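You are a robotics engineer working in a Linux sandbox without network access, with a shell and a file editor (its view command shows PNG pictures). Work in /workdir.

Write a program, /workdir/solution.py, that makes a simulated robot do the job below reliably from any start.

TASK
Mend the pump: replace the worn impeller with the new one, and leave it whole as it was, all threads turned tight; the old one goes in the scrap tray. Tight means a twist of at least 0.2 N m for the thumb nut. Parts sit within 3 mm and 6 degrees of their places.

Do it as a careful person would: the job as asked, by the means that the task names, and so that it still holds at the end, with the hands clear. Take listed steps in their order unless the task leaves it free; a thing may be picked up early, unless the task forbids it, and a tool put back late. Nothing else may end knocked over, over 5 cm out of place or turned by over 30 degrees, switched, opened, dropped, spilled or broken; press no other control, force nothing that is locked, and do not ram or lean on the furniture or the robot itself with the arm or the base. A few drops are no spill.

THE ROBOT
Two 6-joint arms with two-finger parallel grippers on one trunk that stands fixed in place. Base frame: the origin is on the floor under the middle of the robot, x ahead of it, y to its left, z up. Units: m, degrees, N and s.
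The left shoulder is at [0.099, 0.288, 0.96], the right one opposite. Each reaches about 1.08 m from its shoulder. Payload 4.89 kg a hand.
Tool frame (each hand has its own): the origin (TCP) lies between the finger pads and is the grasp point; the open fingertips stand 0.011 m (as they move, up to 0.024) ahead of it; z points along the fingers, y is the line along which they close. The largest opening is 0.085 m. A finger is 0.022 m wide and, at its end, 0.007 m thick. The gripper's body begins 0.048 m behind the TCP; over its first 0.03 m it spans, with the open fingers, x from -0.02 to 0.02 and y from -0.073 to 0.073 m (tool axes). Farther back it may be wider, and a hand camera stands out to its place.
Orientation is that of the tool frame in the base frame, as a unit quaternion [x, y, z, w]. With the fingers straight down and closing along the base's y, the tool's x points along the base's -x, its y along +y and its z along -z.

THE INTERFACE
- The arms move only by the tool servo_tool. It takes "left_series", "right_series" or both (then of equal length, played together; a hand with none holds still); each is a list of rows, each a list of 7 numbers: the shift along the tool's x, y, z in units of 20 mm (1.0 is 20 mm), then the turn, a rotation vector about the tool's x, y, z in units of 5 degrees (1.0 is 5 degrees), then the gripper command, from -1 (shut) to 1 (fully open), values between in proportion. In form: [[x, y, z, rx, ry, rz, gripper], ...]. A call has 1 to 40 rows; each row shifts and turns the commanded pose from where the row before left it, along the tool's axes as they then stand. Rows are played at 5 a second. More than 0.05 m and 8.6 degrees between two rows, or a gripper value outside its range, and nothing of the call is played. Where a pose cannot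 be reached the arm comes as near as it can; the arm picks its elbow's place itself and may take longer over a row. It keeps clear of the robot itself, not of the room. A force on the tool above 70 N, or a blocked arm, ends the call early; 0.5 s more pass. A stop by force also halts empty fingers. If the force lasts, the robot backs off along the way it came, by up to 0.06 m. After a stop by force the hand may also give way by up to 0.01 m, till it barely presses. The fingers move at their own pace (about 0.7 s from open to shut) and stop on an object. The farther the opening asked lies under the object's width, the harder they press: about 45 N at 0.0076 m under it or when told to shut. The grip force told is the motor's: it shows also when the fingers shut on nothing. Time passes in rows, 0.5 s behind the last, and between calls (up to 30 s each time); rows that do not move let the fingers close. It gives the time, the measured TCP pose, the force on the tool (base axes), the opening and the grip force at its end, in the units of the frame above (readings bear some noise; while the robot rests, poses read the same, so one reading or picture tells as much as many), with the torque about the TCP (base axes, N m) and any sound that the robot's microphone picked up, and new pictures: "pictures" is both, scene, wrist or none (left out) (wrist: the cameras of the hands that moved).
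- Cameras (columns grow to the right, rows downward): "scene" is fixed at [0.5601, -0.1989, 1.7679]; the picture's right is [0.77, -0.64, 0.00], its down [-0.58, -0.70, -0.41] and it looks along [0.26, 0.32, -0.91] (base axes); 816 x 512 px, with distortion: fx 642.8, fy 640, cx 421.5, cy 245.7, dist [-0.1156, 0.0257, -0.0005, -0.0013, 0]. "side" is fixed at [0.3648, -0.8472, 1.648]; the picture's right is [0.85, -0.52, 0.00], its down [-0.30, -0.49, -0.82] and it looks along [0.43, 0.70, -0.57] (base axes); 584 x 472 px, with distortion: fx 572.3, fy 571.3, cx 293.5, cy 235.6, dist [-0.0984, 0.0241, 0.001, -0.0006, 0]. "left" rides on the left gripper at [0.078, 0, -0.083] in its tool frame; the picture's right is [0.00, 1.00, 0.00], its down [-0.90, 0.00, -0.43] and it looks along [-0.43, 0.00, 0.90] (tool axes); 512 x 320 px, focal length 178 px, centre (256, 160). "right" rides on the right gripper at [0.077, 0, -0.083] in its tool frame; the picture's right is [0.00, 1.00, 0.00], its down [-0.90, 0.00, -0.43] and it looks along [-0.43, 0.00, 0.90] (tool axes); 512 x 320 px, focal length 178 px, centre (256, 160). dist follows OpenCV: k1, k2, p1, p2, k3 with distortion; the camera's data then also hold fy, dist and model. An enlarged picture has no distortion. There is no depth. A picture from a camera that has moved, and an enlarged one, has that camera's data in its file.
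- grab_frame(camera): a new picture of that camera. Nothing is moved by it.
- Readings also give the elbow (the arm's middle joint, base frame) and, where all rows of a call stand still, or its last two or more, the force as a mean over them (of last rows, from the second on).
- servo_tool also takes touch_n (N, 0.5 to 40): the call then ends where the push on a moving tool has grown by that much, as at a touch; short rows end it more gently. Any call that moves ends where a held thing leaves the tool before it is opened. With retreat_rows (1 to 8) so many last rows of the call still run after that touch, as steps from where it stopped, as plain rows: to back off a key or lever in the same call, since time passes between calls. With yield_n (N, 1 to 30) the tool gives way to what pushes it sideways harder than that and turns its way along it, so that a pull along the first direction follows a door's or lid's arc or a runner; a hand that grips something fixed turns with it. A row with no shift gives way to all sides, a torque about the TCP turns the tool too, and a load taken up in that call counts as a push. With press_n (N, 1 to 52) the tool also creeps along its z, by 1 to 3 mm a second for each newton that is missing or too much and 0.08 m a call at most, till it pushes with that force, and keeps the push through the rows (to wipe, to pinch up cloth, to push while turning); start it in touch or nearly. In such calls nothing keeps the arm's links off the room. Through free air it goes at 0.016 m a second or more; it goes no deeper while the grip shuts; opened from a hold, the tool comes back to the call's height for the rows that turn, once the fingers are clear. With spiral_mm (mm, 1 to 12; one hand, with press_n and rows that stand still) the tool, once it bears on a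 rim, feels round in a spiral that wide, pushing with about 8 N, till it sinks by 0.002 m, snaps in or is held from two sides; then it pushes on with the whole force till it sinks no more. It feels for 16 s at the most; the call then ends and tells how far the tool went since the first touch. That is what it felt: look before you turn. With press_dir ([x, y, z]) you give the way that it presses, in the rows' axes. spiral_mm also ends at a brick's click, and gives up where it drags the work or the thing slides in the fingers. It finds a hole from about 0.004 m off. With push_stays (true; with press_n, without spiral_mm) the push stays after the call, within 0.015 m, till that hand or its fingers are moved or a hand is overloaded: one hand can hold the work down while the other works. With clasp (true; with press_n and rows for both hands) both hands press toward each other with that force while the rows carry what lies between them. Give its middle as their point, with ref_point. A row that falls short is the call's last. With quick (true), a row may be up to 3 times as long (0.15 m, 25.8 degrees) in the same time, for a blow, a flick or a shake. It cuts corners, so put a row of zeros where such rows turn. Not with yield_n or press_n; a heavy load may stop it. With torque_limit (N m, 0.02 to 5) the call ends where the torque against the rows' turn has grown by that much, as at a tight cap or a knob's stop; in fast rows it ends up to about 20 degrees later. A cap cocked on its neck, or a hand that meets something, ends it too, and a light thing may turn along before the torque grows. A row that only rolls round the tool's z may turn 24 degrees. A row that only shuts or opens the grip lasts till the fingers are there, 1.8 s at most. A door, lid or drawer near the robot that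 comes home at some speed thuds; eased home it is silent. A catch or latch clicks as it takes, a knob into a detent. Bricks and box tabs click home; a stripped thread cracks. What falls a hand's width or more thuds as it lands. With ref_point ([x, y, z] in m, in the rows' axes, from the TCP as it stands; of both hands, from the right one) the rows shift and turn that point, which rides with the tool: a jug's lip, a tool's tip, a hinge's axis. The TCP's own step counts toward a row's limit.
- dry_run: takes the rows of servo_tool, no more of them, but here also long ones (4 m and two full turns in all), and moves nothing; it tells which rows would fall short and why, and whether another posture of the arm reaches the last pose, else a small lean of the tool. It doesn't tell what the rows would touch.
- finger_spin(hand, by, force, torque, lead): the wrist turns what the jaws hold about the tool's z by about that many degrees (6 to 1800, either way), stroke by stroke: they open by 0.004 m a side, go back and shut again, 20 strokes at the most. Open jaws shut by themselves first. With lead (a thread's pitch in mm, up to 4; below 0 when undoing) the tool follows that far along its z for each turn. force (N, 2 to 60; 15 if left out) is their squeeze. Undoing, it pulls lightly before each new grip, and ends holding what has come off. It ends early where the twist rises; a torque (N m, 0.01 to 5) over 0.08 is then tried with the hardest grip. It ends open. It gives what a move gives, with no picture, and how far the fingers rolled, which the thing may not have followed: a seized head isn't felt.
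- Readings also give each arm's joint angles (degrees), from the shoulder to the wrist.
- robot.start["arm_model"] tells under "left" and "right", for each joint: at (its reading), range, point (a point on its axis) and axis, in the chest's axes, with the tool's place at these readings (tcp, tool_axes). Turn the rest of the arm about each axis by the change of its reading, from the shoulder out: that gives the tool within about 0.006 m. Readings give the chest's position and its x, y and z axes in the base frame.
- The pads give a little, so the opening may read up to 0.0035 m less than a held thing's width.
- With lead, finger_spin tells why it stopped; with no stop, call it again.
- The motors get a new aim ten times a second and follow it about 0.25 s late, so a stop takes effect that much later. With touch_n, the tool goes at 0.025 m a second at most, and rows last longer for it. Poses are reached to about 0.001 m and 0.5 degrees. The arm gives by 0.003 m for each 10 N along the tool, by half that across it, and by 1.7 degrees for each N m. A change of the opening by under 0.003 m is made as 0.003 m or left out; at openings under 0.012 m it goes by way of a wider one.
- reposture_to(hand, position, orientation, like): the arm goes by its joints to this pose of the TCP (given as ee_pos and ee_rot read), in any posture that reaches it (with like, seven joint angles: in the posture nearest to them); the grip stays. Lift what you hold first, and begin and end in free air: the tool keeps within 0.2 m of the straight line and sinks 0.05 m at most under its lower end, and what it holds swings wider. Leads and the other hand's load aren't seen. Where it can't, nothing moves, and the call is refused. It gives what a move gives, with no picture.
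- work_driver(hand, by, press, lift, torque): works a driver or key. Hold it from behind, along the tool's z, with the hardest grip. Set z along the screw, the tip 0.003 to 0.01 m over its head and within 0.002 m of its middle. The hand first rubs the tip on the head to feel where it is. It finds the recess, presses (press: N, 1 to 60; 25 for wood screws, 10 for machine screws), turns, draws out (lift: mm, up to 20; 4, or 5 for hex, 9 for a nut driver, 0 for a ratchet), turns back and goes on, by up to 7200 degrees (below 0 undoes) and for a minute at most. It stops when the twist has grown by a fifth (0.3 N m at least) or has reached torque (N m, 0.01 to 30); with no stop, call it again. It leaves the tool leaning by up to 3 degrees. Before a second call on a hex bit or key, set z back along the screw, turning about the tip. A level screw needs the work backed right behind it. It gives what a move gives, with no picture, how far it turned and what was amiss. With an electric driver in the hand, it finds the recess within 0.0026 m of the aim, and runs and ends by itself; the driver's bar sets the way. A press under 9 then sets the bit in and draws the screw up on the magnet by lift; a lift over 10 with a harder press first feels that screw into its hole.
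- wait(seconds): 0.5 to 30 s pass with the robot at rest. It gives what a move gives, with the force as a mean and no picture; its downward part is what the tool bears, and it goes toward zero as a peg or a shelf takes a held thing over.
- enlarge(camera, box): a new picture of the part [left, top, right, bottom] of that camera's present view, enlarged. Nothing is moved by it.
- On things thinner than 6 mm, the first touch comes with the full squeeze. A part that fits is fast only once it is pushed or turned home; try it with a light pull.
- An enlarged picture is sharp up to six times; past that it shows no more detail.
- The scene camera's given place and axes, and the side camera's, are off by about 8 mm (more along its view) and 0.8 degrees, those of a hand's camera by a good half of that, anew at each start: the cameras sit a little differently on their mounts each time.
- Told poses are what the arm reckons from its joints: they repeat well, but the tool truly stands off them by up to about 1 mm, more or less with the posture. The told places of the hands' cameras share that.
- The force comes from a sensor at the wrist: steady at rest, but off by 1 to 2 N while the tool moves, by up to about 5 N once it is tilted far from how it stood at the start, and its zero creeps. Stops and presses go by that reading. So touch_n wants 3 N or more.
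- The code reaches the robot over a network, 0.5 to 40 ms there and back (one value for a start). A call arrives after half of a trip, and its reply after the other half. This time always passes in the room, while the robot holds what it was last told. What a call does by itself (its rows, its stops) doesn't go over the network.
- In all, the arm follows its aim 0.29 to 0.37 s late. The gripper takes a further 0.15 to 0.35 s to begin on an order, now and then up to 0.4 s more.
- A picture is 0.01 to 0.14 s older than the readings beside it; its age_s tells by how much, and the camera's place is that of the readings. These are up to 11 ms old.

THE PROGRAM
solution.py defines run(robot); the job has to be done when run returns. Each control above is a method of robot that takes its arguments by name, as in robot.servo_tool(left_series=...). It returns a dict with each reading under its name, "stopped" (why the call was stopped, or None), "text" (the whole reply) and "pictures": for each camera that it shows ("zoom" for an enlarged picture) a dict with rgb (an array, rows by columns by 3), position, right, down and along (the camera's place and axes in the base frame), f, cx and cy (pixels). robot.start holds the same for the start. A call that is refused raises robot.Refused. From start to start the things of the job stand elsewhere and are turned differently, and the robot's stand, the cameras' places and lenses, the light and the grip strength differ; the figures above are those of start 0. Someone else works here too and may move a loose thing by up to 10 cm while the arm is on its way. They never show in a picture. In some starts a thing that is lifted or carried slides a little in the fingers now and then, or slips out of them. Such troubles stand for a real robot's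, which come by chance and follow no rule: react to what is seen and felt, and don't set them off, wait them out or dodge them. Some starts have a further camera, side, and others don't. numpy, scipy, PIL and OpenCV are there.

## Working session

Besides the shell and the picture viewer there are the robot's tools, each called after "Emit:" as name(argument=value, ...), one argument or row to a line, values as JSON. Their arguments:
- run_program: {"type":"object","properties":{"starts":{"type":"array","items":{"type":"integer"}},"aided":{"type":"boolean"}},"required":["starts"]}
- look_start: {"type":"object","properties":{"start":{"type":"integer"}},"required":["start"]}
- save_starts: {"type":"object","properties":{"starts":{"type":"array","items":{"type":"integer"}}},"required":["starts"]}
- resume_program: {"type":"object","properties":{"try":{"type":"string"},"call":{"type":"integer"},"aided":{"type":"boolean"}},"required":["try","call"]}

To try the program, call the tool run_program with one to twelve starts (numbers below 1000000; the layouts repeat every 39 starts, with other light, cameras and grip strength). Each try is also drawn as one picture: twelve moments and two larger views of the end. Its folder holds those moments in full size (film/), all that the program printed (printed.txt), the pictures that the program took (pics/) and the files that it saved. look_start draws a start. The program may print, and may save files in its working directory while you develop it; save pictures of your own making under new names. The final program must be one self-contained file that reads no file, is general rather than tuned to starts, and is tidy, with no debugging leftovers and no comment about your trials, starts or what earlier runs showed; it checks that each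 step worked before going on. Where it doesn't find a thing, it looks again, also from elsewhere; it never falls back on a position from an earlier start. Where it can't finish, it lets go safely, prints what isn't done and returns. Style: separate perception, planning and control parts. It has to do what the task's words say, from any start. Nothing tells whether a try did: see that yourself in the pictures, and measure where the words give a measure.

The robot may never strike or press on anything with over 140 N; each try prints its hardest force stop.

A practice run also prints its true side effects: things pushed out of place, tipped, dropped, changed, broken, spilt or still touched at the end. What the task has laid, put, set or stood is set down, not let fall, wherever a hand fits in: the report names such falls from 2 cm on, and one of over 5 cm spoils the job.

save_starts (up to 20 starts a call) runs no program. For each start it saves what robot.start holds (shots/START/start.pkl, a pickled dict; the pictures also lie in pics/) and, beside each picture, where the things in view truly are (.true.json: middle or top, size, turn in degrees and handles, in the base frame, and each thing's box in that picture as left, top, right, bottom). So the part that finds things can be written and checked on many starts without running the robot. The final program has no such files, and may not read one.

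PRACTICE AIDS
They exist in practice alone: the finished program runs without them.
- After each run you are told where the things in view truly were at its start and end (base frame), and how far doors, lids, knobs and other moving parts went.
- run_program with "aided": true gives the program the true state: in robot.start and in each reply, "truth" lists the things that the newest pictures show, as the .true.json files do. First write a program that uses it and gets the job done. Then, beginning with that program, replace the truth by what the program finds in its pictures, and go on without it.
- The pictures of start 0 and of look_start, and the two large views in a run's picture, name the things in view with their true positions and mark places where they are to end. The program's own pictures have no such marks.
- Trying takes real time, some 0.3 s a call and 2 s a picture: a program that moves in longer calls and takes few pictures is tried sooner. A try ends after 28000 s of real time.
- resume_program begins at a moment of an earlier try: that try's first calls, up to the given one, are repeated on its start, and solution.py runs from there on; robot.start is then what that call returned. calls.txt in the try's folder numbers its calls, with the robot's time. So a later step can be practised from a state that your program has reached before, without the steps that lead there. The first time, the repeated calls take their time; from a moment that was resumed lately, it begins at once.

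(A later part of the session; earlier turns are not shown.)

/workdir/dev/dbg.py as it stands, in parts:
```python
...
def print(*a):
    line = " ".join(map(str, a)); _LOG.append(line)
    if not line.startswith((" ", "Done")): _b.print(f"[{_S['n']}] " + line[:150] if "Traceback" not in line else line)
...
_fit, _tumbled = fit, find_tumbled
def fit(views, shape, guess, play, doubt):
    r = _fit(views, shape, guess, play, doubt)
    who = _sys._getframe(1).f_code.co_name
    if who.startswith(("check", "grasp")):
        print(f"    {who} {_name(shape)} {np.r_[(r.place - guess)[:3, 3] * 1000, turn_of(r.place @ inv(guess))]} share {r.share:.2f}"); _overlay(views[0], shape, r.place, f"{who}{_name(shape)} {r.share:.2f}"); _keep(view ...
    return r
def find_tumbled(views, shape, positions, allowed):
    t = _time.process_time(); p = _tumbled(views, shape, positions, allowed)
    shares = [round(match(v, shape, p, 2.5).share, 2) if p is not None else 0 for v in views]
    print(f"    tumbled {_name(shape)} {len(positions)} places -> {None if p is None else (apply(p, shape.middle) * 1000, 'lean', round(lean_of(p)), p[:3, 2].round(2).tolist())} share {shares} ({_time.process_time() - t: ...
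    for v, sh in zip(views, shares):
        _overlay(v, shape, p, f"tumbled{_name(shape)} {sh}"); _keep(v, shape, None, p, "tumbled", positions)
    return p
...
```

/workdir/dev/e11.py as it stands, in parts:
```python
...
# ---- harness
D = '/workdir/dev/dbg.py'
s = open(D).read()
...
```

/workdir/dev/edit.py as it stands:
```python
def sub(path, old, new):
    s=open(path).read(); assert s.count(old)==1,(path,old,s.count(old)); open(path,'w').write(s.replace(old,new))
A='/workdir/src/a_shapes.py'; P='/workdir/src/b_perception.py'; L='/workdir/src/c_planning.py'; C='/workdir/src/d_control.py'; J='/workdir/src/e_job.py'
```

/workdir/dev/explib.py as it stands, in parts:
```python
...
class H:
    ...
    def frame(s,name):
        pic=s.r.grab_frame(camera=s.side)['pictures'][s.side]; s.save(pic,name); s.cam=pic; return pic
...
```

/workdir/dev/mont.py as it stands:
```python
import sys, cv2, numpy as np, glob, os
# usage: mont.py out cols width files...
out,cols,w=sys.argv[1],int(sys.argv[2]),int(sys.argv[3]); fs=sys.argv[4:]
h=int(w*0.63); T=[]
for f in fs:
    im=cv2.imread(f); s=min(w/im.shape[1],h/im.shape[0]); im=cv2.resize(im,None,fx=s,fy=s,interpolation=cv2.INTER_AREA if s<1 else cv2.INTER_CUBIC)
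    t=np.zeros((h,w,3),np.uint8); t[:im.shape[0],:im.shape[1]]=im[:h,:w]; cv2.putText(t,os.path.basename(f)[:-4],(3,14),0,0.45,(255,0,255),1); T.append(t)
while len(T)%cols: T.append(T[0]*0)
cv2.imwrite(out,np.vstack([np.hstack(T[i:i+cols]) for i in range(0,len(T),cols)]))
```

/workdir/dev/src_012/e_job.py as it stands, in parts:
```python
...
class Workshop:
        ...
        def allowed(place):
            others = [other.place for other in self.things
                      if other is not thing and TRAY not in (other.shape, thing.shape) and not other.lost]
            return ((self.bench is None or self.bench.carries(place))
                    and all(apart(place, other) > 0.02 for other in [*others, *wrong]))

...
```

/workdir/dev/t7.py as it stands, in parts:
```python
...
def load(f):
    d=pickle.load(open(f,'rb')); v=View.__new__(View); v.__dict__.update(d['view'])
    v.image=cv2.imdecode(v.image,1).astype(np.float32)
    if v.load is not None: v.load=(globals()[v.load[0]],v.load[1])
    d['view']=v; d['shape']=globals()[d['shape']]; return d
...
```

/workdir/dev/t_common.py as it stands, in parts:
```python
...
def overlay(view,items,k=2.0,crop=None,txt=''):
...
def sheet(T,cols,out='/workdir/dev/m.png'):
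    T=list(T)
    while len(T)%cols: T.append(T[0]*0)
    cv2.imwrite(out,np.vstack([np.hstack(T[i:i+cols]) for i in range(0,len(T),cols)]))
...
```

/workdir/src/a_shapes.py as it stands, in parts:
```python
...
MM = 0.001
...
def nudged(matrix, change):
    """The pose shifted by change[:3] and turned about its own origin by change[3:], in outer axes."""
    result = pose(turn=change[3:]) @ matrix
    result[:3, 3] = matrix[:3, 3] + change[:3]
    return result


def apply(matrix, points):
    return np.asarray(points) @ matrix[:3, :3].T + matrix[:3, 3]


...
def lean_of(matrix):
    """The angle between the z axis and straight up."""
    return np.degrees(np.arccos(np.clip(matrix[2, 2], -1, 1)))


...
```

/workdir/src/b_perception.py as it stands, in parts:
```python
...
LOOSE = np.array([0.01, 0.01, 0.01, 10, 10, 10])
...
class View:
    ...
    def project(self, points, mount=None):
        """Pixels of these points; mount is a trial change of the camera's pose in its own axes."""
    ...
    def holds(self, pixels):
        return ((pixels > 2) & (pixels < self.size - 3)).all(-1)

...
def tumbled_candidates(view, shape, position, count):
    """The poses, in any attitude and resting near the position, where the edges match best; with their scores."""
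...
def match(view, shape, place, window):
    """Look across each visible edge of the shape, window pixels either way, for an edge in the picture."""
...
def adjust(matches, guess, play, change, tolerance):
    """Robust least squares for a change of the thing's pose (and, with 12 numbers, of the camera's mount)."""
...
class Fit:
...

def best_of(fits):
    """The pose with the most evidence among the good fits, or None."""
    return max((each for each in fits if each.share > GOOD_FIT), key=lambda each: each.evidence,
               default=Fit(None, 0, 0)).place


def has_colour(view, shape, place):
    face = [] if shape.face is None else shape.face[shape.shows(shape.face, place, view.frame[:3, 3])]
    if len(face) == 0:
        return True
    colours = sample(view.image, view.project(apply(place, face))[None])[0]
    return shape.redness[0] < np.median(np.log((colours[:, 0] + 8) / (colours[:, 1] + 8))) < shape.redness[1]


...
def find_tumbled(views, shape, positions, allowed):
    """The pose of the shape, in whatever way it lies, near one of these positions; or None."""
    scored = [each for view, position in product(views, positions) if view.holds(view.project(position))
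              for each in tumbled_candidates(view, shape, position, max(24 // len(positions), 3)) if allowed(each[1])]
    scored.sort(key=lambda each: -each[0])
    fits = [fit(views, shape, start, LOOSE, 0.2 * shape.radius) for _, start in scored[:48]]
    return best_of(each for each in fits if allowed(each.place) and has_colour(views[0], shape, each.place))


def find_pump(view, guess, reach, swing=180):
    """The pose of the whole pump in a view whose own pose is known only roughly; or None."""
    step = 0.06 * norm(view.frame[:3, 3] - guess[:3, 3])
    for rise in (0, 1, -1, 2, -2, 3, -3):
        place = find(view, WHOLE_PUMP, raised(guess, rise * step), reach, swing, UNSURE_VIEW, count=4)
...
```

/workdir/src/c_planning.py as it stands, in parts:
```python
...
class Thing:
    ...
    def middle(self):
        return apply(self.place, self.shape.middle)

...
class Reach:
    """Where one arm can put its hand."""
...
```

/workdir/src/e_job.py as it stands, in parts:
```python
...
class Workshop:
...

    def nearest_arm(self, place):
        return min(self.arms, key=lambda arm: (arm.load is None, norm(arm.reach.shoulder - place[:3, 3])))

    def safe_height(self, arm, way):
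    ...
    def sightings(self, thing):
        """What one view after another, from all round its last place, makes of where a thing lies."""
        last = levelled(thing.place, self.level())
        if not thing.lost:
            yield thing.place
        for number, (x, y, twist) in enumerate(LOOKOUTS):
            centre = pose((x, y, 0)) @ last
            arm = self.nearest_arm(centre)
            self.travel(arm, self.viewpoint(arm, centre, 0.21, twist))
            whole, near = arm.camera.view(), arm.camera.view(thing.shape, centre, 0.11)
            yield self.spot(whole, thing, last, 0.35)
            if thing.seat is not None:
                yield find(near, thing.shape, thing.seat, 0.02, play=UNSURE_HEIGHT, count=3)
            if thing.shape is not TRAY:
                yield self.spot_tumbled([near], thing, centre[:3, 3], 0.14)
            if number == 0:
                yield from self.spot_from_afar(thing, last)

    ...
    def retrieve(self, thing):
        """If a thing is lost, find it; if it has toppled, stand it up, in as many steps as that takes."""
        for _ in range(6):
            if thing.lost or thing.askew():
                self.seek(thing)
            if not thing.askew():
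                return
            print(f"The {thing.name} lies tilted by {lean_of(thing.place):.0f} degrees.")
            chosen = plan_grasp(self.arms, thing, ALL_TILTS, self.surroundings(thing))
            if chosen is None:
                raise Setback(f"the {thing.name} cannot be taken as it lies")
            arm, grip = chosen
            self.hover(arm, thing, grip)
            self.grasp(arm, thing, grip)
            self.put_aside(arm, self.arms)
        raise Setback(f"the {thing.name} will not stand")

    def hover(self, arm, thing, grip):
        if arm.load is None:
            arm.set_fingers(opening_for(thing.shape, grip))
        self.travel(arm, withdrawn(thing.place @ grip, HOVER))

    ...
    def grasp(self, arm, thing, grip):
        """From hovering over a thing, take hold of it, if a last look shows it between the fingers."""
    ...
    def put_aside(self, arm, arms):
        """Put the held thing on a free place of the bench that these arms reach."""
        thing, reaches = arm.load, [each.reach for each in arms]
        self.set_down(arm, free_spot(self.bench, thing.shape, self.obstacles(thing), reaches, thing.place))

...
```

```bash
cd /workdir && awk '/#214 /,/#310 /' runs/016_start55/log.txt | grep -v "miss " | cut -c1-230
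```

```text
  #214 t420 l 5r {'touch_n': 15} p[851.4   4.8 790. ] yaw-39.6 lean179.9 j7 -21 gap18.1 F[ 0.1 -0.1  0.1] Tz-0.010 fit_part>insert>take>grasp>lift>feel
  #215 t421 l 4r  p[852.2   4.6 874.7] yaw-39.6 lean179.9 j7 -21 gap18.1 F[-0.1  0.  -0.2] Tz-0.020 fit_part>insert>bring_over>travel>move
  #216 t423 l 7r  p[840.5 108.4 874.5] yaw-13.1 lean179.7 j7 -1 gap0.0 F[ 0.2 -0.8  0.4] Tz0.000 fit_part>insert>bring_over>travel>move STOP row 5 (left hand): the held thing left the tool ** heard: thud
Setback: the new impeller slipped out of the fingers.
  #217 t424 l 1r  p[840.5 108.4 874.6] yaw-13.1 lean179.7 j7 -1 gap10.1 F[ 0.  -0.8  0.4] Tz0.000 recover>set_fingers
  #218 t425 l 4r  p[840.5 108.5 904.5] yaw-13.1 lean179.7 j7 -1 gap10.1 F[ 0.1 -0.3 -0.4] Tz-0.010 recover>back_off>move
Looking for the new impeller.
  #219 t426 l 2r  p[840.6 108.6 934.7] yaw-12.9 lean179.8 j7 -0 gap10.1 F[ 0.2  0.4 -0.3] Tz0.000 fit_part>insert>take>approach>retrieve>seek>sightings>travel>move
  #220 grab_frame {'camera': 'left'} fit_part>insert>take>approach>retrieve>seek>sightings>view
      truth new impeller [0.849, 0.033, 0.739] yaw -23.0 tilt 0 foot [0.725, 0.753]
  #221 enlarge {'camera': 'left', 'box': [127, 46, 383, 206]} fit_part>insert>take>approach>retrieve>seek>sightings>view
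    find NEW_IMPELLER guess [840.5 108.1 724.4   0.    0.  -13.1] -> [848.6  30.7 723.5  -0.   -0.  -23.5] share 0.81 (1.4s)
  #222 t430 l 1r  p[840.6 108.6 934.7] yaw-12.9 lean179.8 j7 -0 gap85.1 F[ 0.3  0.3 -0.2] Tz0.000 fit_part>insert>take>approach>retrieve>seek>inspect>set_fingers
  #223 t432 l 6r  p[848.5  30.4 844.1] yaw22.5 lean179.9 j7 40 gap85.1 F[ 0.2 -0.2  0.6] Tz0.010 fit_part>insert>take>approach>retrieve>seek>inspect>travel>move
  #224 enlarge {'camera': 'left', 'box': [192, 107, 317, 186]} fit_part>insert>take>approach>retrieve>seek>inspect>view
  #225 t435 l 12r  p[848.6  30.4 843.8] yaw-57.3 lean179.9 j7 -40 gap85.1 F[-0.3  0.1 -0.1] Tz0.010 fit_part>insert>take>approach>retrieve>seek>inspect>travel>move
  #226 t436 l 3r  p[848.5  30.6 788.1] yaw-57.3 lean179.9 j7 -40 gap85.1 F[-0.1  0.2  0.7] Tz0.020 fit_part>insert>take>approach>retrieve>seek>inspect>travel>move
  #227 enlarge {'camera': 'left', 'box': [172, 118, 334, 219]} fit_part>insert>take>approach>retrieve>seek>inspect>view
    tumbled NEW_IMPELLER 2 places -> (array([848.4,  31.3, 738.5]), 'lean', 0, [0.0, 0.01, 1.0]) share [np.float64(0.89), np.float64(0.47)] (3.1s)
  #228 t441 l 1r  p[848.5  30.6 788.2] yaw-57.3 lean179.9 j7 -40 gap34.4 F[0.1 0.3 0.9] Tz0.010 fit_part>insert>take>approach>hover>set_fingers
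  #229 t442 l 2r  p[848.5  30.5 801.3] yaw-57.3 lean179.9 j7 -40 gap34.4 F[ 0.5 -0.1  0. ] Tz-0.020 fit_part>insert>take>approach>hover>travel>move
  #230 t444 l 6r  p[848.5  30.8 825.3] yaw-22.7 lean180.0 j7 -5 gap34.4 F[ 0.7 -0.2 -0.2] Tz-0.010 fit_part>insert>take>approach>hover>travel>move
  #231 enlarge {'camera': 'left', 'box': [197, 114, 312, 186]} fit_part>insert>take>approach>sight>view
    find NEW_IMPELLER guess [848.4  31.2 724.4   0.    0.   67.1] -> [848.9  31.2 724.4  -0.    0.   67.2] share 0.87 (0.3s)
  #232 t446 l 4r  p[848.9  31.  784.4] yaw-22.8 lean180.0 j7 -5 gap34.4 F[-0.3 -0.4  0.8] Tz0.010 fit_part>insert>take>grasp>reach_down>settle>move
  #233 t448 l 5r {'touch_n': 5.0} p[848.6  31.4 765.9] yaw-22.8 lean180.0 j7 -5 gap34.4 F[-0.4 -0.6  0.5] Tz0.010 fit_part>insert>take>grasp>reach_down>feel
  #234 enlarge {'camera': 'left', 'box': [188, 140, 318, 221]} fit_part>insert>take>grasp>view
    grasp NEW_IMPELLER [ 0.1  0.1  0.2 -0.1 -0.1  0.1] share 0.87
  #235 t449 l 1r  p[849.1  30.6 766.4] yaw-22.8 lean180.0 j7 -5 gap18.1 F[-0.2 -1.1  1.8] Tz0.010 fit_part>insert>take>grasp>shut_on>set_fingers
  #236 t451 l 5r {'touch_n': 15} p[849.1  30.8 790.1] yaw-22.8 lean180.0 j7 -5 gap18.1 F[ 0.2 -0.3 -0.4] Tz-0.020 fit_part>insert>take>grasp>lift>feel
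  #237 t452 l 4r  p[849.3  30.8 874.9] yaw-22.8 lean180.0 j7 -5 gap18.1 F[0.6 0.3 0.1] Tz-0.010 fit_part>insert>bring_over>travel>move
  #238 t454 l 6r  p[838.7 127.2 875.4] yaw-6.0 lean179.7 j7 5 gap0.0 F[ 0.2 -0.4  0.5] Tz0.000 fit_part>insert>bring_over>travel>move STOP row 4 (left hand): the held thing left the tool
Setback: the new impeller slipped out of the fingers.
  #239 t455 l 1r  p[838.7 127.1 875.3] yaw-6.0 lean179.8 j7 5 gap10.1 F[ 0.1 -0.6  0.9] Tz-0.010 recover>set_fingers
  #240 t456 l 3r  p[838.3 127.2 905. ] yaw-6.0 lean179.8 j7 5 gap10.1 F[ 0.1  0.1 -0.2] Tz-0.020 recover>back_off>move
Looking for the new impeller.
  #241 t458 l 2r  p[838.3 127.1 934.5] yaw-11.1 lean179.8 j7 0 gap10.1 F[ 0.1 -0.1  0.1] Tz-0.010 fit_part>insert>take>approach>retrieve>seek>sightings>travel>move
  #242 grab_frame {'camera': 'left'} fit_part>insert>take>approach>retrieve>seek>sightings>view
      truth new impeller [0.852, -0.062, 0.741] yaw 116.0 tilt 128 foot [0.712, 0.77]
  #243 enlarge {'camera': 'left', 'box': [127, 45, 384, 206]} fit_part>insert>take>approach>retrieve>seek>sightings>view
    find NEW_IMPELLER guess [838.3 127.1 724.4   0.    0.   84.1] -> None share 0.00 (1.4s)
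    find NEW_IMPELLER guess [834.5 158.2 776.2   0.    0.   -0.2] -> None share 0.00 (0.3s)
    tumbled NEW_IMPELLER 26 places -> (array([891.5, 189.1, 745.5]), 'lean', 118, [-0.88, 0.01, -0.47]) share [np.float64(0.72)] (8.4s)
  #244 t470 l 1r  p[838.2 127.  934.5] yaw-11.1 lean179.8 j7 0 gap84.7 F[-0.2 -0.2  0.4] Tz-0.010 fit_part>insert>take>approach>retrieve>seek>inspect>set_fingers
  #245 t472 l 6r  p[891.8 189.2 843.8] yaw-46.6 lean179.8 j7 -40 gap84.7 F[-0.3 -0.3  0.9] Tz0.010 fit_part>insert>take>approach>retrieve>seek>inspect>travel>move
  #246 t473 l 2r  p[891.7 189.1 820.9] yaw-46.6 lean179.8 j7 -40 gap84.7 F[0.2 0.  0.8] Tz0.020 fit_part>insert>take>approach>retrieve>seek>inspect>travel>move
  #247 enlarge {'camera': 'left', 'box': [191, 125, 327, 210]} fit_part>insert>take>approach>retrieve>seek>inspect>view
  #248 t474 l 2r  p[891.8 189.1 843.9] yaw-46.6 lean179.7 j7 -40 gap84.7 F[-0.3  0.   0.4] Tz-0.020 fit_part>insert>take>approach>retrieve>seek>inspect>travel>move
  #249 t476 l 9r  p[891.8 189.2 843.9] yaw-106.5 lean179.8 j7 -100 gap84.7 F[ 0.3 -0.3 -0.4] Tz-0.010 fit_part>insert>take>approach>retrieve>seek>inspect>travel>move
  #250 enlarge {'camera': 'left', 'box': [187, 108, 328, 196]} fit_part>insert>take>approach>retrieve>seek>inspect>view
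    tumbled NEW_IMPELLER 3 places -> None share [0, 0] (4.4s)
  #251 t486 l 19r  p[ 480.4  520.2 1040. ] yaw31.4 lean179.8 j7 0 gap84.7 F[ 0.7 -0.2  0.6] Tz-0.010 fit_part>insert>take>approach>retrieve>seek>sightings>spot_from_afar>rest>travel>move
  #252 grab_frame {'camera': 'scene'} fit_part>insert>take>approach>retrieve>seek>sightings>spot_from_afar>view
    find NEW_IMPELLER guess [838.3 127.1 724.4   0.    0.   84.1] -> None share 0.00 (2.3s)
  #253 grab_frame {'camera': 'side'} fit_part>insert>take>approach>retrieve>seek>sightings>spot_from_afar>view
    find NEW_IMPELLER guess [838.3 127.1 724.4   0.    0.   84.1] -> None share 0.00 (2.1s)
  #254 t494 l 17r  p[838.4 246.8 934.6] yaw-92.9 lean179.7 j7 -90 gap84.7 F[-0.1 -0.2  0.8] Tz0.000 fit_part>insert>take>approach>retrieve>seek>sightings>travel>move
  #255 grab_frame {'camera': 'left'} fit_part>insert>take>approach>retrieve>seek>sightings>view
  #256 enlarge {'camera': 'left', 'box': [127, 46, 383, 206]} fit_part>insert>take>approach>retrieve>seek>sightings>view
    find NEW_IMPELLER guess [838.3 127.1 724.4   0.    0.   84.1] -> None share 0.00 (1.1s)
    find NEW_IMPELLER guess [834.5 158.2 776.2   0.    0.   -0.2] -> None share 0.00 (0.2s)
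    tumbled NEW_IMPELLER 24 places -> (array([801.9, 269.6, 742.7]), 'lean', 104, [0.0, 0.97, -0.24]) share [np.float64(0.78)] (7.3s)
  #257 t507 l 18r  p[802.1 269.9 844.4] yaw38.6 lean180.0 j7 40 gap84.7 F[ 0.3 -0.3  0.8] Tz0.010 fit_part>insert>take>approach>retrieve>seek>inspect>travel>move
  #258 enlarge {'camera': 'left', 'box': [182, 105, 316, 189]} fit_part>insert>take>approach>retrieve>seek>inspect>view
  #259 t510 l 11r  p[802.2 270.  844.7] yaw-41.2 lean180.0 j7 -40 gap84.7 F[ 0.3 -0.9  0.5] Tz0.020 fit_part>insert>take>approach>retrieve>seek>inspect>travel>move
  #260 t512 l 3r  p[801.8 269.3 801.9] yaw-41.2 lean180.0 j7 -40 gap84.7 F[-0.5 -0.8  0.9] Tz0.000 fit_part>insert>take>approach>retrieve>seek>inspect>travel>move
  #261 enlarge {'camera': 'left', 'box': [170, 127, 325, 224]} fit_part>insert>take>approach>retrieve>seek>inspect>view
    tumbled NEW_IMPELLER 2 places -> None share [0, 0] (3.3s)
  #262 t516 l 4r  p[801.8 269.4 890.8] yaw-41.1 lean180.0 j7 -40 gap84.7 F[ 0.3 -0.2  0.1] Tz-0.020 fit_part>insert>take>approach>retrieve>seek>sightings>travel>move
  #263 t520 l 15r  p[836.4   7.4 934.6] yaw70.6 lean179.9 j7 90 gap84.7 F[ 0.   0.3 -0.2] Tz-0.020 fit_part>insert>take>approach>retrieve>seek>sightings>travel>move
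  #264 grab_frame {'camera': 'left'} fit_part>insert>take>approach>retrieve>seek>sightings>view
  #265 enlarge {'camera': 'left', 'box': [125, 46, 382, 206]} fit_part>insert>take>approach>retrieve>seek>sightings>view
    find NEW_IMPELLER guess [838.3 127.1 724.4   0.    0.   84.1] -> None share 0.00 (1.2s)
    find NEW_IMPELLER guess [834.5 158.2 776.2   0.    0.   -0.2] -> None share 0.00 (0.3s)
    tumbled NEW_IMPELLER 20 places -> (array([851. , -64.3, 739.3]), 'lean', 131, [0.68, 0.32, -0.66]) share [np.float64(0.75)] (5.9s)
  #266 t530 r 1r  p[ 480.4 -518.2 1040.9] yaw-31.5 lean179.6 j7 0 gap85.1 F[ 0.4  0.7 -0.9] Tz0.020 fit_part>insert>take>approach>retrieve>seek>inspect>set_fingers
  #267 t534 l 17r  p[ 480.1  520.6 1038.4] yaw31.5 lean179.7 j7 -0 gap84.7 F[-0.2 -1.   0.3] Tz-0.010 fit_part>insert>take>approach>retrieve>seek>inspect>travel>rest>travel>move
  #268 t538 r 17r  p[850.1 -63.6 796.4] yaw55.4 lean179.8 j7 -40 gap85.1 F[ 0.   0.6 -0.5] Tz0.010 fit_part>insert>take>approach>retrieve>seek>inspect>travel>move
  #269 enlarge {'camera': 'right', 'box': [177, 120, 346, 226]} fit_part>insert>take>approach>retrieve>seek>inspect>view
  #270 t541 r 12r  p[850.8 -63.5 796.6] yaw-24.8 lean179.7 j7 40 gap85.1 F[ 0.5  0.6 -1. ] Tz0.000 fit_part>insert>take>approach>retrieve>seek>inspect>travel>move
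  #271 enlarge {'camera': 'right', 'box': [171, 121, 341, 228]} fit_part>insert>take>approach>retrieve>seek>inspect>view
    tumbled NEW_IMPELLER 1 places -> (array([851.9, -63. , 737.5]), 'lean', 132, [0.68, 0.31, -0.66]) share [np.float64(0.62), np.float64(0.5)] (2.4s)
The new impeller lies tilted by 132 degrees.
  #272 t545 l 1r  p[ 479.9  520.2 1038.6] yaw31.5 lean179.7 j7 -0 gap69.9 F[-0.3 -0.6  0.2] Tz0.000 fit_part>insert>take>approach>retrieve>hover>set_fingers
  #273 t550 r 17r  p[ 479.9 -519.6 1039. ] yaw-31.4 lean179.9 j7 -0 gap85.1 F[ 0.2  0.4 -0.6] Tz0.010 fit_part>insert>take>approach>retrieve>hover>travel>rest>travel>move
  #274 t556 l 27r  p[831.8 -44.8 835.7] yaw-136.3 lean142.5 j7 -130 gap69.9 F[ 0.3 -0.6 -0.1] Tz-0.040 fit_part>insert>take>approach>retrieve>hover>travel>move
  #275 t557 l 2r  p[832.3 -44.  811.2] yaw-136.2 lean142.5 j7 -130 gap69.9 F[ 0.5 -1.1  1.1] Tz-0.050 fit_part>insert>take>approach>retrieve>hover>travel>move
  #276 t558 l 2r  p[833.8 -46.9 802.5] yaw-136.2 lean142.5 j7 -130 gap69.9 F[ 1.  -0.7  0.9] Tz-0.080 fit_part>insert>take>approach>retrieve>grasp>reach_down>settle>move
  #277 t561 l 12r {'touch_n': 5.0} p[845.2 -58.4 758.7] yaw-136.2 lean142.5 j7 -130 gap69.9 F[ 0.7 -1.2  0.9] Tz-0.060 fit_part>insert>take>approach>retrieve>grasp>reach_down>feel
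  #278 enlarge {'camera': 'left', 'box': [182, 147, 321, 233]} fit_part>insert>take>approach>retrieve>grasp>view
    grasp NEW_IMPELLER [-0.2 -0.8  1.8  0.8 -0.2 -0.5] share 0.44
  #279 t563 l 1r  p[845.4 -58.3 759. ] yaw-136.3 lean142.4 j7 -130 gap52.4 F[ 0.4 -1.2  3.1] Tz-0.060 fit_part>insert>take>approach>retrieve>grasp>shut_on>set_fingers
  #280 t565 l 5r {'touch_n': 15} p[845.4 -58.1 783.6] yaw-136.2 lean142.6 j7 -130 gap52.4 F[ 0.7 -0.8 -0.4] Tz-0.080 fit_part>insert>take>approach>retrieve>grasp>lift>feel
  #281 t566 l 3r  p[845.7 -57.9 819.7] yaw-136.2 lean142.5 j7 -130 gap52.4 F[ 0.6 -0.3 -0.5] Tz-0.060 fit_part>insert>take>approach>retrieve>put_aside>set_down>bring_over>travel>move
  #282 t570 l 15r  p[803.8 -29.5 819.4] yaw-120.1 lean122.0 j7 -79 gap52.4 F[-0.5  0.9 -1.6] Tz-0.150 fit_part>insert>take>approach>retrieve>put_aside>set_down>bring_over>travel>move
  #283 t571 l 2r  p[803.1 -29.9 806.7] yaw-120.0 lean122.1 j7 -79 gap52.4 F[-0.7  0.8 -1.2] Tz-0.150 fit_part>insert>take>approach>retrieve>put_aside>set_down>bring_over>travel>move
  #284 enlarge {'camera': 'left', 'box': [178, 144, 325, 236]} fit_part>insert>take>approach>retrieve>put_aside>set_down>check_hold>view_of_load>view
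      truth new impeller [0.814, -0.012, 0.807] yaw 171.0 tilt 42 foot [0.773, 0.841]
    held NEW_IMPELLER at [-0.2  0.  15.5] change [-3.3  0.4 -0.2  5.2  4.8  1.6] share 0.66 (3.7s)
  #285 t576 l 2r  p[803.8 -26.7 807.7] yaw-120.1 lean121.7 j7 -79 gap52.4 F[-0.9  0.6 -1.8] Tz-0.190 fit_part>insert>take>approach>retrieve>put_aside>set_down>move
  #286 t580 l 18r {'touch_n': 5.0} p[803.7 -28.3 752.3] yaw-120.1 lean121.9 j7 -79 gap52.4 F[-0.6  1.4 -0.9] Tz-0.160 fit_part>insert>take>approach>retrieve>put_aside>set_down>feel STOP row 17 (left hand): touch; the commanded pos
  #287 t581 l 1r  p[803.7 -28.2 752.2] yaw-120.1 lean121.9 j7 -79 gap69.9 F[-0.5  1.3 -1.3] Tz-0.170 fit_part>insert>take>approach>retrieve>put_aside>set_down>release>set_fingers
  #288 t583 l 5r  p[803.5 -27.8 811.9] yaw-120.0 lean122.0 j7 -79 gap69.9 F[-0.2  1.  -1.8] Tz-0.150 fit_part>insert>take>approach>retrieve>put_aside>set_down>back_off>move
Looking for the new impeller.
  #289 t589 l 28r  p[ 479.3  519.2 1040.3] yaw31.5 lean179.8 j7 0 gap69.9 F[0.8 0.  0.3] Tz0.000 fit_part>insert>take>approach>retrieve>seek>inspect>travel>rest>travel>move
  #290 t594 r 18r  p[813.9  -9.2 797.6] yaw59.3 lean179.7 j7 -40 gap85.1 F[ 0.4  0.7 -0.4] Tz0.010 fit_part>insert>take>approach>retrieve>seek>inspect>travel>move
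  #291 enlarge {'camera': 'right', 'box': [187, 131, 330, 221]} fit_part>insert>take>approach>retrieve>seek>inspect>view
      truth new impeller [0.813, -0.018, 0.739] yaw -178.0 tilt 0 foot [0.725, 0.753]
  #292 t597 r 12r  p[814.   -9.4 797.8] yaw-20.4 lean180.0 j7 40 gap85.1 F[ 0.2  0.  -0.2] Tz0.000 fit_part>insert>take>approach>retrieve>seek>inspect>travel>move
  #293 enlarge {'camera': 'right', 'box': [170, 127, 332, 228]} fit_part>insert>take>approach>retrieve>seek>inspect>view
    tumbled NEW_IMPELLER 1 places -> None share [0, 0] (2.7s)
  #294 t602 r 6r  p[810.4 -17.7 934.3] yaw19.0 lean179.7 j7 0 gap85.1 F[ 0.2  0.3 -0.4] Tz-0.010 fit_part>insert>take>approach>retrieve>seek>sightings>travel>move
  #295 grab_frame {'camera': 'right'} fit_part>insert>take>approach>retrieve>seek>sightings>view
  #296 enlarge {'camera': 'right', 'box': [131, 51, 385, 209]} fit_part>insert>take>approach>retrieve>seek>sightings>view
    find NEW_IMPELLER guess [810.  -17.8 724.4   0.    0.   79.8] -> [810.7 -19.8 727.   -0.   -0.   91.4] share 0.81 (1.0s)
  #297 t605 r 7r  p[810.2 -20.  787.8] yaw59.1 lean179.9 j7 -40 gap85.1 F[ 0.4  0.2 -0.3] Tz0.020 fit_part>insert>take>approach>retrieve>seek>inspect>travel>move
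  #298 enlarge {'camera': 'right', 'box': [182, 126, 336, 222]} fit_part>insert>take>approach>retrieve>seek>inspect>view
  #299 t608 r 12r  p[810.3 -20.1 787.9] yaw-21.1 lean179.8 j7 40 gap85.1 F[ 0.3 -0.1 -0.9] Tz0.010 fit_part>insert>take>approach>retrieve>seek>inspect>travel>move
  #300 enlarge {'camera': 'right', 'box': [183, 126, 336, 221]} fit_part>insert>take>approach>retrieve>seek>inspect>view
    tumbled NEW_IMPELLER 1 places -> (array([812.8, -18.4, 736.2]), 'lean', 1, [-0.01, 0.0, 1.0]) share [np.float64(0.47), np.float64(0.57)] (2.9s)
  #301 t613 l 1r  p[ 479.5  519.1 1040.2] yaw31.5 lean179.9 j7 0 gap34.0 F[ 0.5 -0.2  0.1] Tz0.000 fit_part>insert>take>approach>hover>set_fingers
  #302 t617 r 18r  p[ 480.2 -519.6 1040.1] yaw-31.2 lean179.8 j7 -0 gap85.1 F[ 0.4  0.7 -0.3] Tz0.000 fit_part>insert>take>approach>hover>travel>rest>travel>move
  #303 t622 l 18r  p[813.7 -17.4 826.2] yaw1.8 lean179.8 j7 23 gap34.0 F[0.5 0.1 0.1] Tz0.010 fit_part>insert>take>approach>hover>travel>move
  #304 enlarge {'camera': 'left', 'box': [196, 114, 311, 186]} fit_part>insert>take>approach>sight>view
    find NEW_IMPELLER guess [813.  -18.4 724.4   0.    0.    1.7] -> [812.  -19.4 724.4  -0.   -0.    1.8] share 0.87 (0.3s)
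  #305 t624 l 4r  p[812.6 -19.  785.1] yaw1.8 lean179.8 j7 23 gap34.0 F[-0.3 -0.1  1.3] Tz0.010 fit_part>insert>take>grasp>reach_down>settle>move
  #306 t626 l 5r {'touch_n': 5.0} p[812.9 -18.9 765.3] yaw1.8 lean179.8 j7 23 gap34.0 F[-0.1 -0.6  0.6] Tz0.010 fit_part>insert>take>grasp>reach_down>feel
  #307 enlarge {'camera': 'left', 'box': [187, 139, 318, 221]} fit_part>insert>take>grasp>view
    grasp NEW_IMPELLER [ 0.3  0.1  0.2 -0.2 -0.2 -0.1] share 0.93
  #308 t628 l 1r  p[812.9 -18.9 765.3] yaw1.8 lean179.8 j7 23 gap18.1 F[-0.1 -0.6  0.6] Tz0.010 fit_part>insert>take>grasp>shut_on>set_fingers
  #309 t630 l 5r {'touch_n': 15} p[813.8 -18.4 788.2] yaw1.8 lean179.8 j7 23 gap18.1 F[ 0.5 -0.3 -0.1] Tz-0.010 fit_part>insert>take>grasp>lift>feel
  #310 t632 l 4r  p[814.5 -18.4 873.1] yaw1.8 lean179.8 j7 23 gap18.1 F[-0.3 -0.4 -0.5] Tz-0.010 fit_part>insert>bring_over>travel>move
```

```bash
cd /workdir && python3 dev/mont.py dev/m.png 4 480 $(ls runs/016_start55/o2[2-9]*.jpg | head -24) && ls runs/016_start55/o2[2-9]*.jpg | wc -l
```

```text
27
```

View /workdir/dev/m.png

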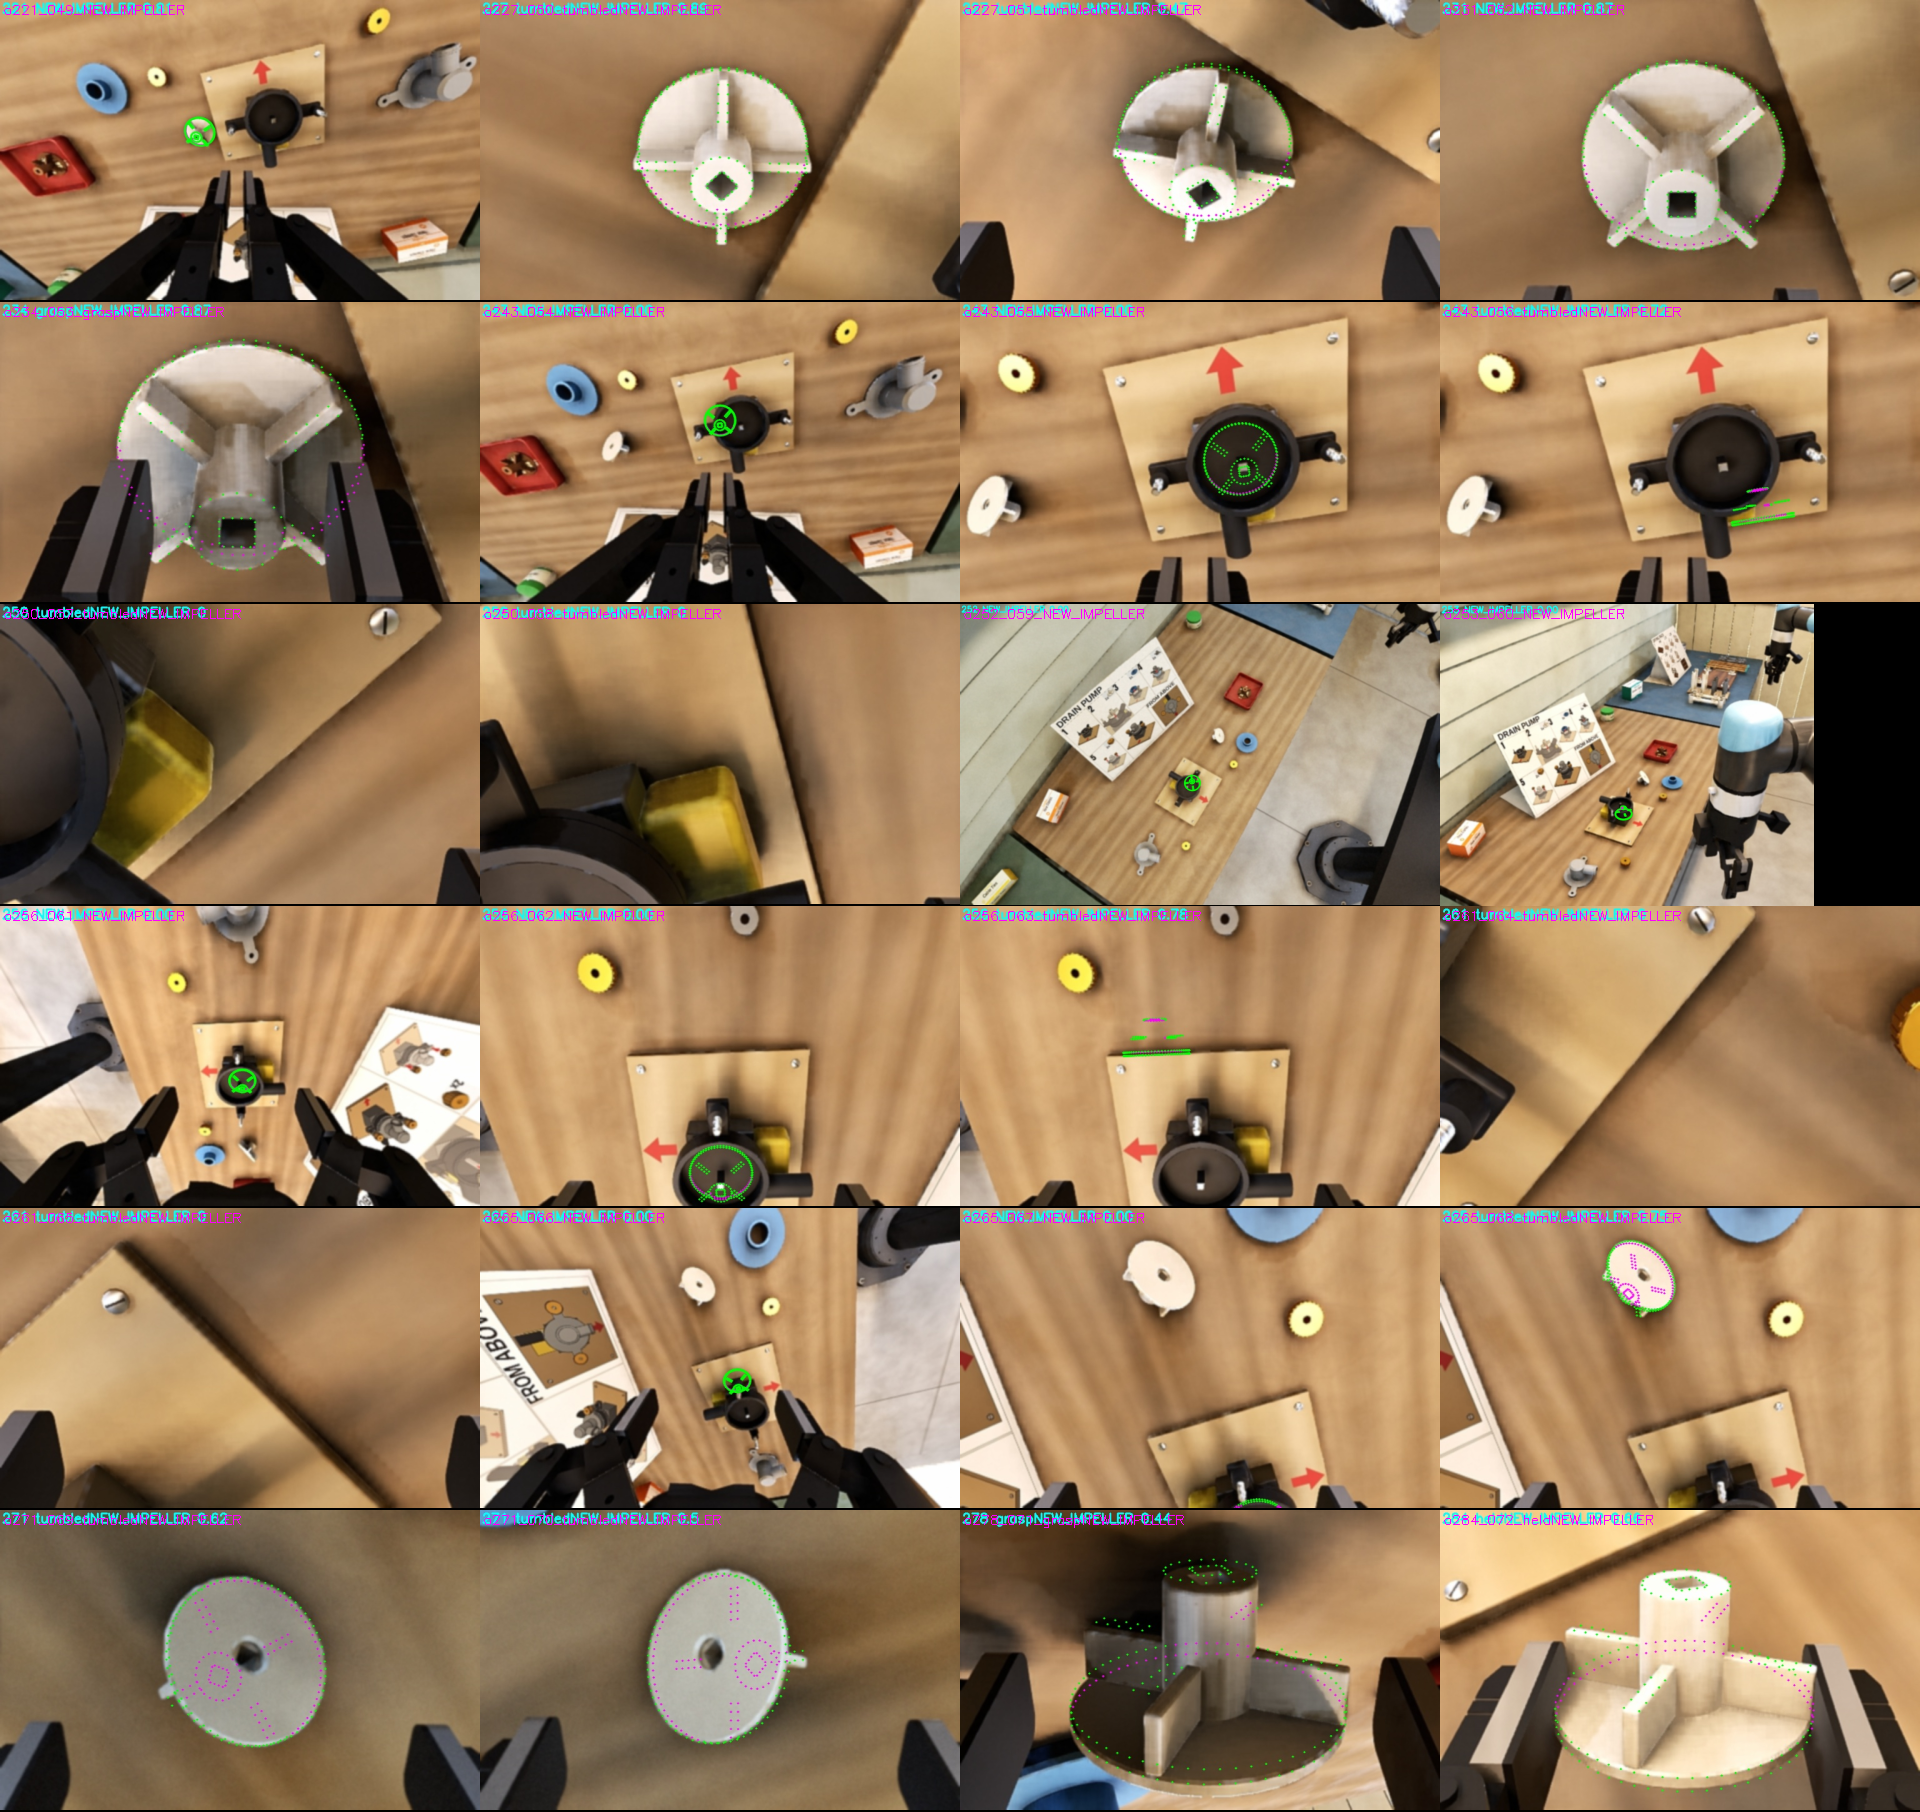

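```bash
cd /workdir && cat > dev/e12.py <<'EOF'
from edit import *
sub(P, '''def best_of(fits):''', '''def fit_across(views, shape, guess):
    """The pose near a rough guess that fits several views, each of which may be a little off by itself."""
    place = fit(views, shape, guess, LOOSE, 0.2 * shape.radius).place
    fits = [fit([view], shape, place, LOOSE / 5, 2 * MM) for view in views]
    matches = [match(view, shape, each.place, 2) for view, each in zip(views, fits)]
    return Fit(nudged(place, adjust(matches, place, LOOSE, np.zeros(6), 4)),
               np.mean([each.share for each in fits]), sum(each.evidence for each in fits))


def best_of(fits):''')
sub(P, '''    """The pose of the shape, in whatever way it lies, near one of these positions; or None."""
    scored = [each for view, position in product(views, positions) if view.holds(view.project(position))
              for each in tumbled_candidates(view, shape, position, max(24 // len(positions), 3)) if allowed(each[1])]
    scored.sort(key=lambda each: -each[0])
    fits = [fit(views, shape, start, LOOSE, 0.2 * shape.radius) for _, start in scored[:48]]
    return best_of(each for each in fits if allowed(each.place) and has_colour(views[0], shape, each.place))
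''', '''    """The pose of the shape, in whatever way it lies, near one of these positions; or None."""
    def credible(place):
        eyes = apply(inv(place), [view.frame[:3, 3] for view in views])
        edge_on = (abs(eyes[:, 2] - shape.middle[2]) < 0.2 * norm(eyes, axis=1)).all()   # would fit any straight edge
        return allowed(place) and not edge_on

    scored = [each for view, position in product(views, positions) if view.holds(view.project(position))
              for each in tumbled_candidates(view, shape, position, max(24 // len(positions), 3)) if credible(each[1])]
    scored.sort(key=lambda each: -each[0])
    fits = [fit_across(views, shape, start) for _, start in scored[:48]]
    return best_of(each for each in fits if credible(each.place) and has_colour(views[0], shape, each.place))
''')
sub(J, '''        return min(self.arms, key=lambda arm: (arm.load is None, norm(arm.reach.shoulder - place[:3, 3])))
''', '''        """The arm that holds something, else the one at the pump unless the other reaches the place better."""
        def stretch(arm):
            return max(norm(arm.reach.shoulder[:2] - place[:2, 3]), Reach.EASY_RANGE)

        return min(self.arms, key=lambda arm: (arm.load is None, stretch(arm)))
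''')
s=open(J).read().replace('nearest_arm','arm_for'); open(J,'w').write(s)
sub(J, 'centre[:3, 3], 0.14)', 'centre[:3, 3], 0.22)')
sub(J, '''            self.hover(arm, thing, grip)
            self.grasp(arm, thing, grip)
            self.put_aside(arm, self.arms)
''', '''            self.hover(arm, thing, grip)
            view = arm.camera.view(thing.shape, thing.place, 0.015)
            thing.place = fit([view], thing.shape, thing.place, LOOSE / 5, 3 * MM).place
            self.grasp(arm, thing, grip)
            self.put_aside(arm, self.arms)
''')
sub('/workdir/dev/dbg.py', '''who.startswith(("check", "grasp"))''', '''who.startswith(("check", "grasp", "retrieve"))''')
sub('/workdir/dev/dbg.py', '''[round(match(v, shape, p, 2.5).share, 2) if''', '''[round(float(_fit([v], shape, p, LOOSE / 5, 2 * MM).share), 2) if''')
EOF
cd dev && python3 e12.py && cat > t15.py <<'EOF'
from t7 import *
import collections
T=[]
for run in sys.argv[1:]:
    G=collections.defaultdict(list)
    for f in sorted(glob.glob(f'/workdir/runs/{run.split(":")[0]}/v*tumbled*.pkl')): G[os.path.basename(f)[:4]].append(load(f))
    for k,ds in G.items():
        if ':' in run and k[1:] not in run.split(':')[1].split(','): continue
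        views=[d['view'] for d in ds]; sh=ds[0]['shape']; t=time.time()
        p=find_tumbled(views,sh,ds[0]['more'][0],lambda p:True); r=ds[0]['result']
        sc=[round(float(fit([v],sh,p,LOOSE/5,2*MM).share),2) for v in views] if p is not None else None
        print(run,k,len(views),'was',None if r is None else (apply(r,sh.middle)*1000,round(lean_of(r))),'now',None if p is None else (apply(p,sh.middle)*1000,round(lean_of(p))),sc,round(time.time()-t,1))
        T+=[overlay(v,[(sh,p)],1,txt=f'{run} {k} {sc}') for v in views]
sheet(T[:24],4)
EOF
python3 t15.py 016_start55 016_start57; grep -h "truth \(thumb\|inlet\)" ../runs/016_start57/log.txt | head -30
```

```text
016_start55 v227 2 was (array([848.38,  31.29, 738.47]), 0) now (array([848.68,  31.25, 738.42]), 0) [0.88, 0.79] 5.4
016_start55 v243 1 was (array([891.53, 189.08, 745.54]), 118) now (array([824.45, 156.53, 826.2 ]), 147) [0.92] 7.3
016_start55 v250 2 was None now None None 4.9
016_start55 v256 1 was (array([801.95, 269.64, 742.71]), 104) now (array([836.67, 188.06, 807.79]), 178) [0.6] 5.8
016_start55 v261 2 was None now None None 4.6
016_start55 v265 1 was (array([850.99, -64.27, 739.26]), 131) now (array([850.93, -64.38, 739.02]), 131) [0.72] 3.6
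016_start55 v271 2 was (array([851.88, -62.99, 737.48]), 132) now (array([851.68, -63.01, 737.6 ]), 130) [0.71, 0.73] 4.1
016_start55 v293 2 was None now (array([813.18, -18.59, 735.1 ]), 0) [0.76, 0.7] 4.0
016_start55 v300 2 was (array([812.84, -18.37, 736.24]), 1) now (array([813.15, -18.43, 735.84]), 0) [0.81, 0.81] 4.2
016_start57 v167 2 was (array([745.59,   1.72, 737.8 ]), 0) now (array([745.61,   1.71, 737.8 ]), 0) [0.82, 0.77] 5.4
016_start57 v338 2 was (array([746.03, 399.03, 733.65]), 1) now (array([746.16, 398.83, 733.69]), 1) [0.91, 0.89] 3.1
      truth thumb nut [0.835, 0.22, 0.809] yaw -90.0 tilt 0 foot [0.801, 0.818]
      truth thumb nut [0.835, 0.1, 0.809] yaw -90.0 tilt 0 foot [0.801, 0.818]
      truth inlet plate [0.835, 0.16, 0.799] yaw -90.0 tilt 0 foot [0.787, 0.812]
      truth thumb nut [0.746, 0.319, 0.788] yaw -60.0 tilt 0 foot [0.779, 0.796]
      truth thumb nut [0.747, 0.32, 0.733] yaw -60.0 tilt 0 foot [0.725, 0.742]
      truth thumb nut [0.746, 0.4, 0.788] yaw -38.0 tilt 0 foot [0.779, 0.796]
      truth thumb nut [0.746, 0.4, 0.733] yaw -38.0 tilt 0 foot [0.725, 0.742]
      truth inlet plate [0.745, 0.001, 0.737] yaw -101.0 tilt 0 foot [0.725, 0.75]
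      truth inlet plate [0.835, 0.16, 0.821] yaw -101.0 tilt 0 foot [0.809, 0.834]
      truth inlet plate [0.835, 0.16, 0.799] yaw -101.0 tilt 0 foot [0.787, 0.812]
      truth thumb nut [0.835, 0.221, 0.836] yaw -60.0 tilt 1 foot [0.827, 0.845]
      truth thumb nut [0.835, 0.22, 0.811] yaw 59.0 tilt 0 foot [0.802, 0.819]
      truth thumb nut [0.746, 0.399, 0.733] yaw -36.0 tilt 0 foot [0.725, 0.742]
      truth thumb nut [0.835, 0.099, 0.836] yaw -35.0 tilt 1 foot [0.827, 0.845]
      truth inlet plate [0.835, 0.16, 0.8] yaw -101.0 tilt 0 foot [0.787, 0.812]
      truth thumb nut [0.835, 0.1, 0.809] yaw 179.0 tilt 0 foot [0.801, 0.818]
      truth thumb nut [0.835, 0.22, 0.81] yaw 83.0 tilt 0 foot [0.801, 0.818]
      truth thumb nut [0.835, 0.22, 0.81] yaw -4.0 tilt 0 foot [0.801, 0.818]
```

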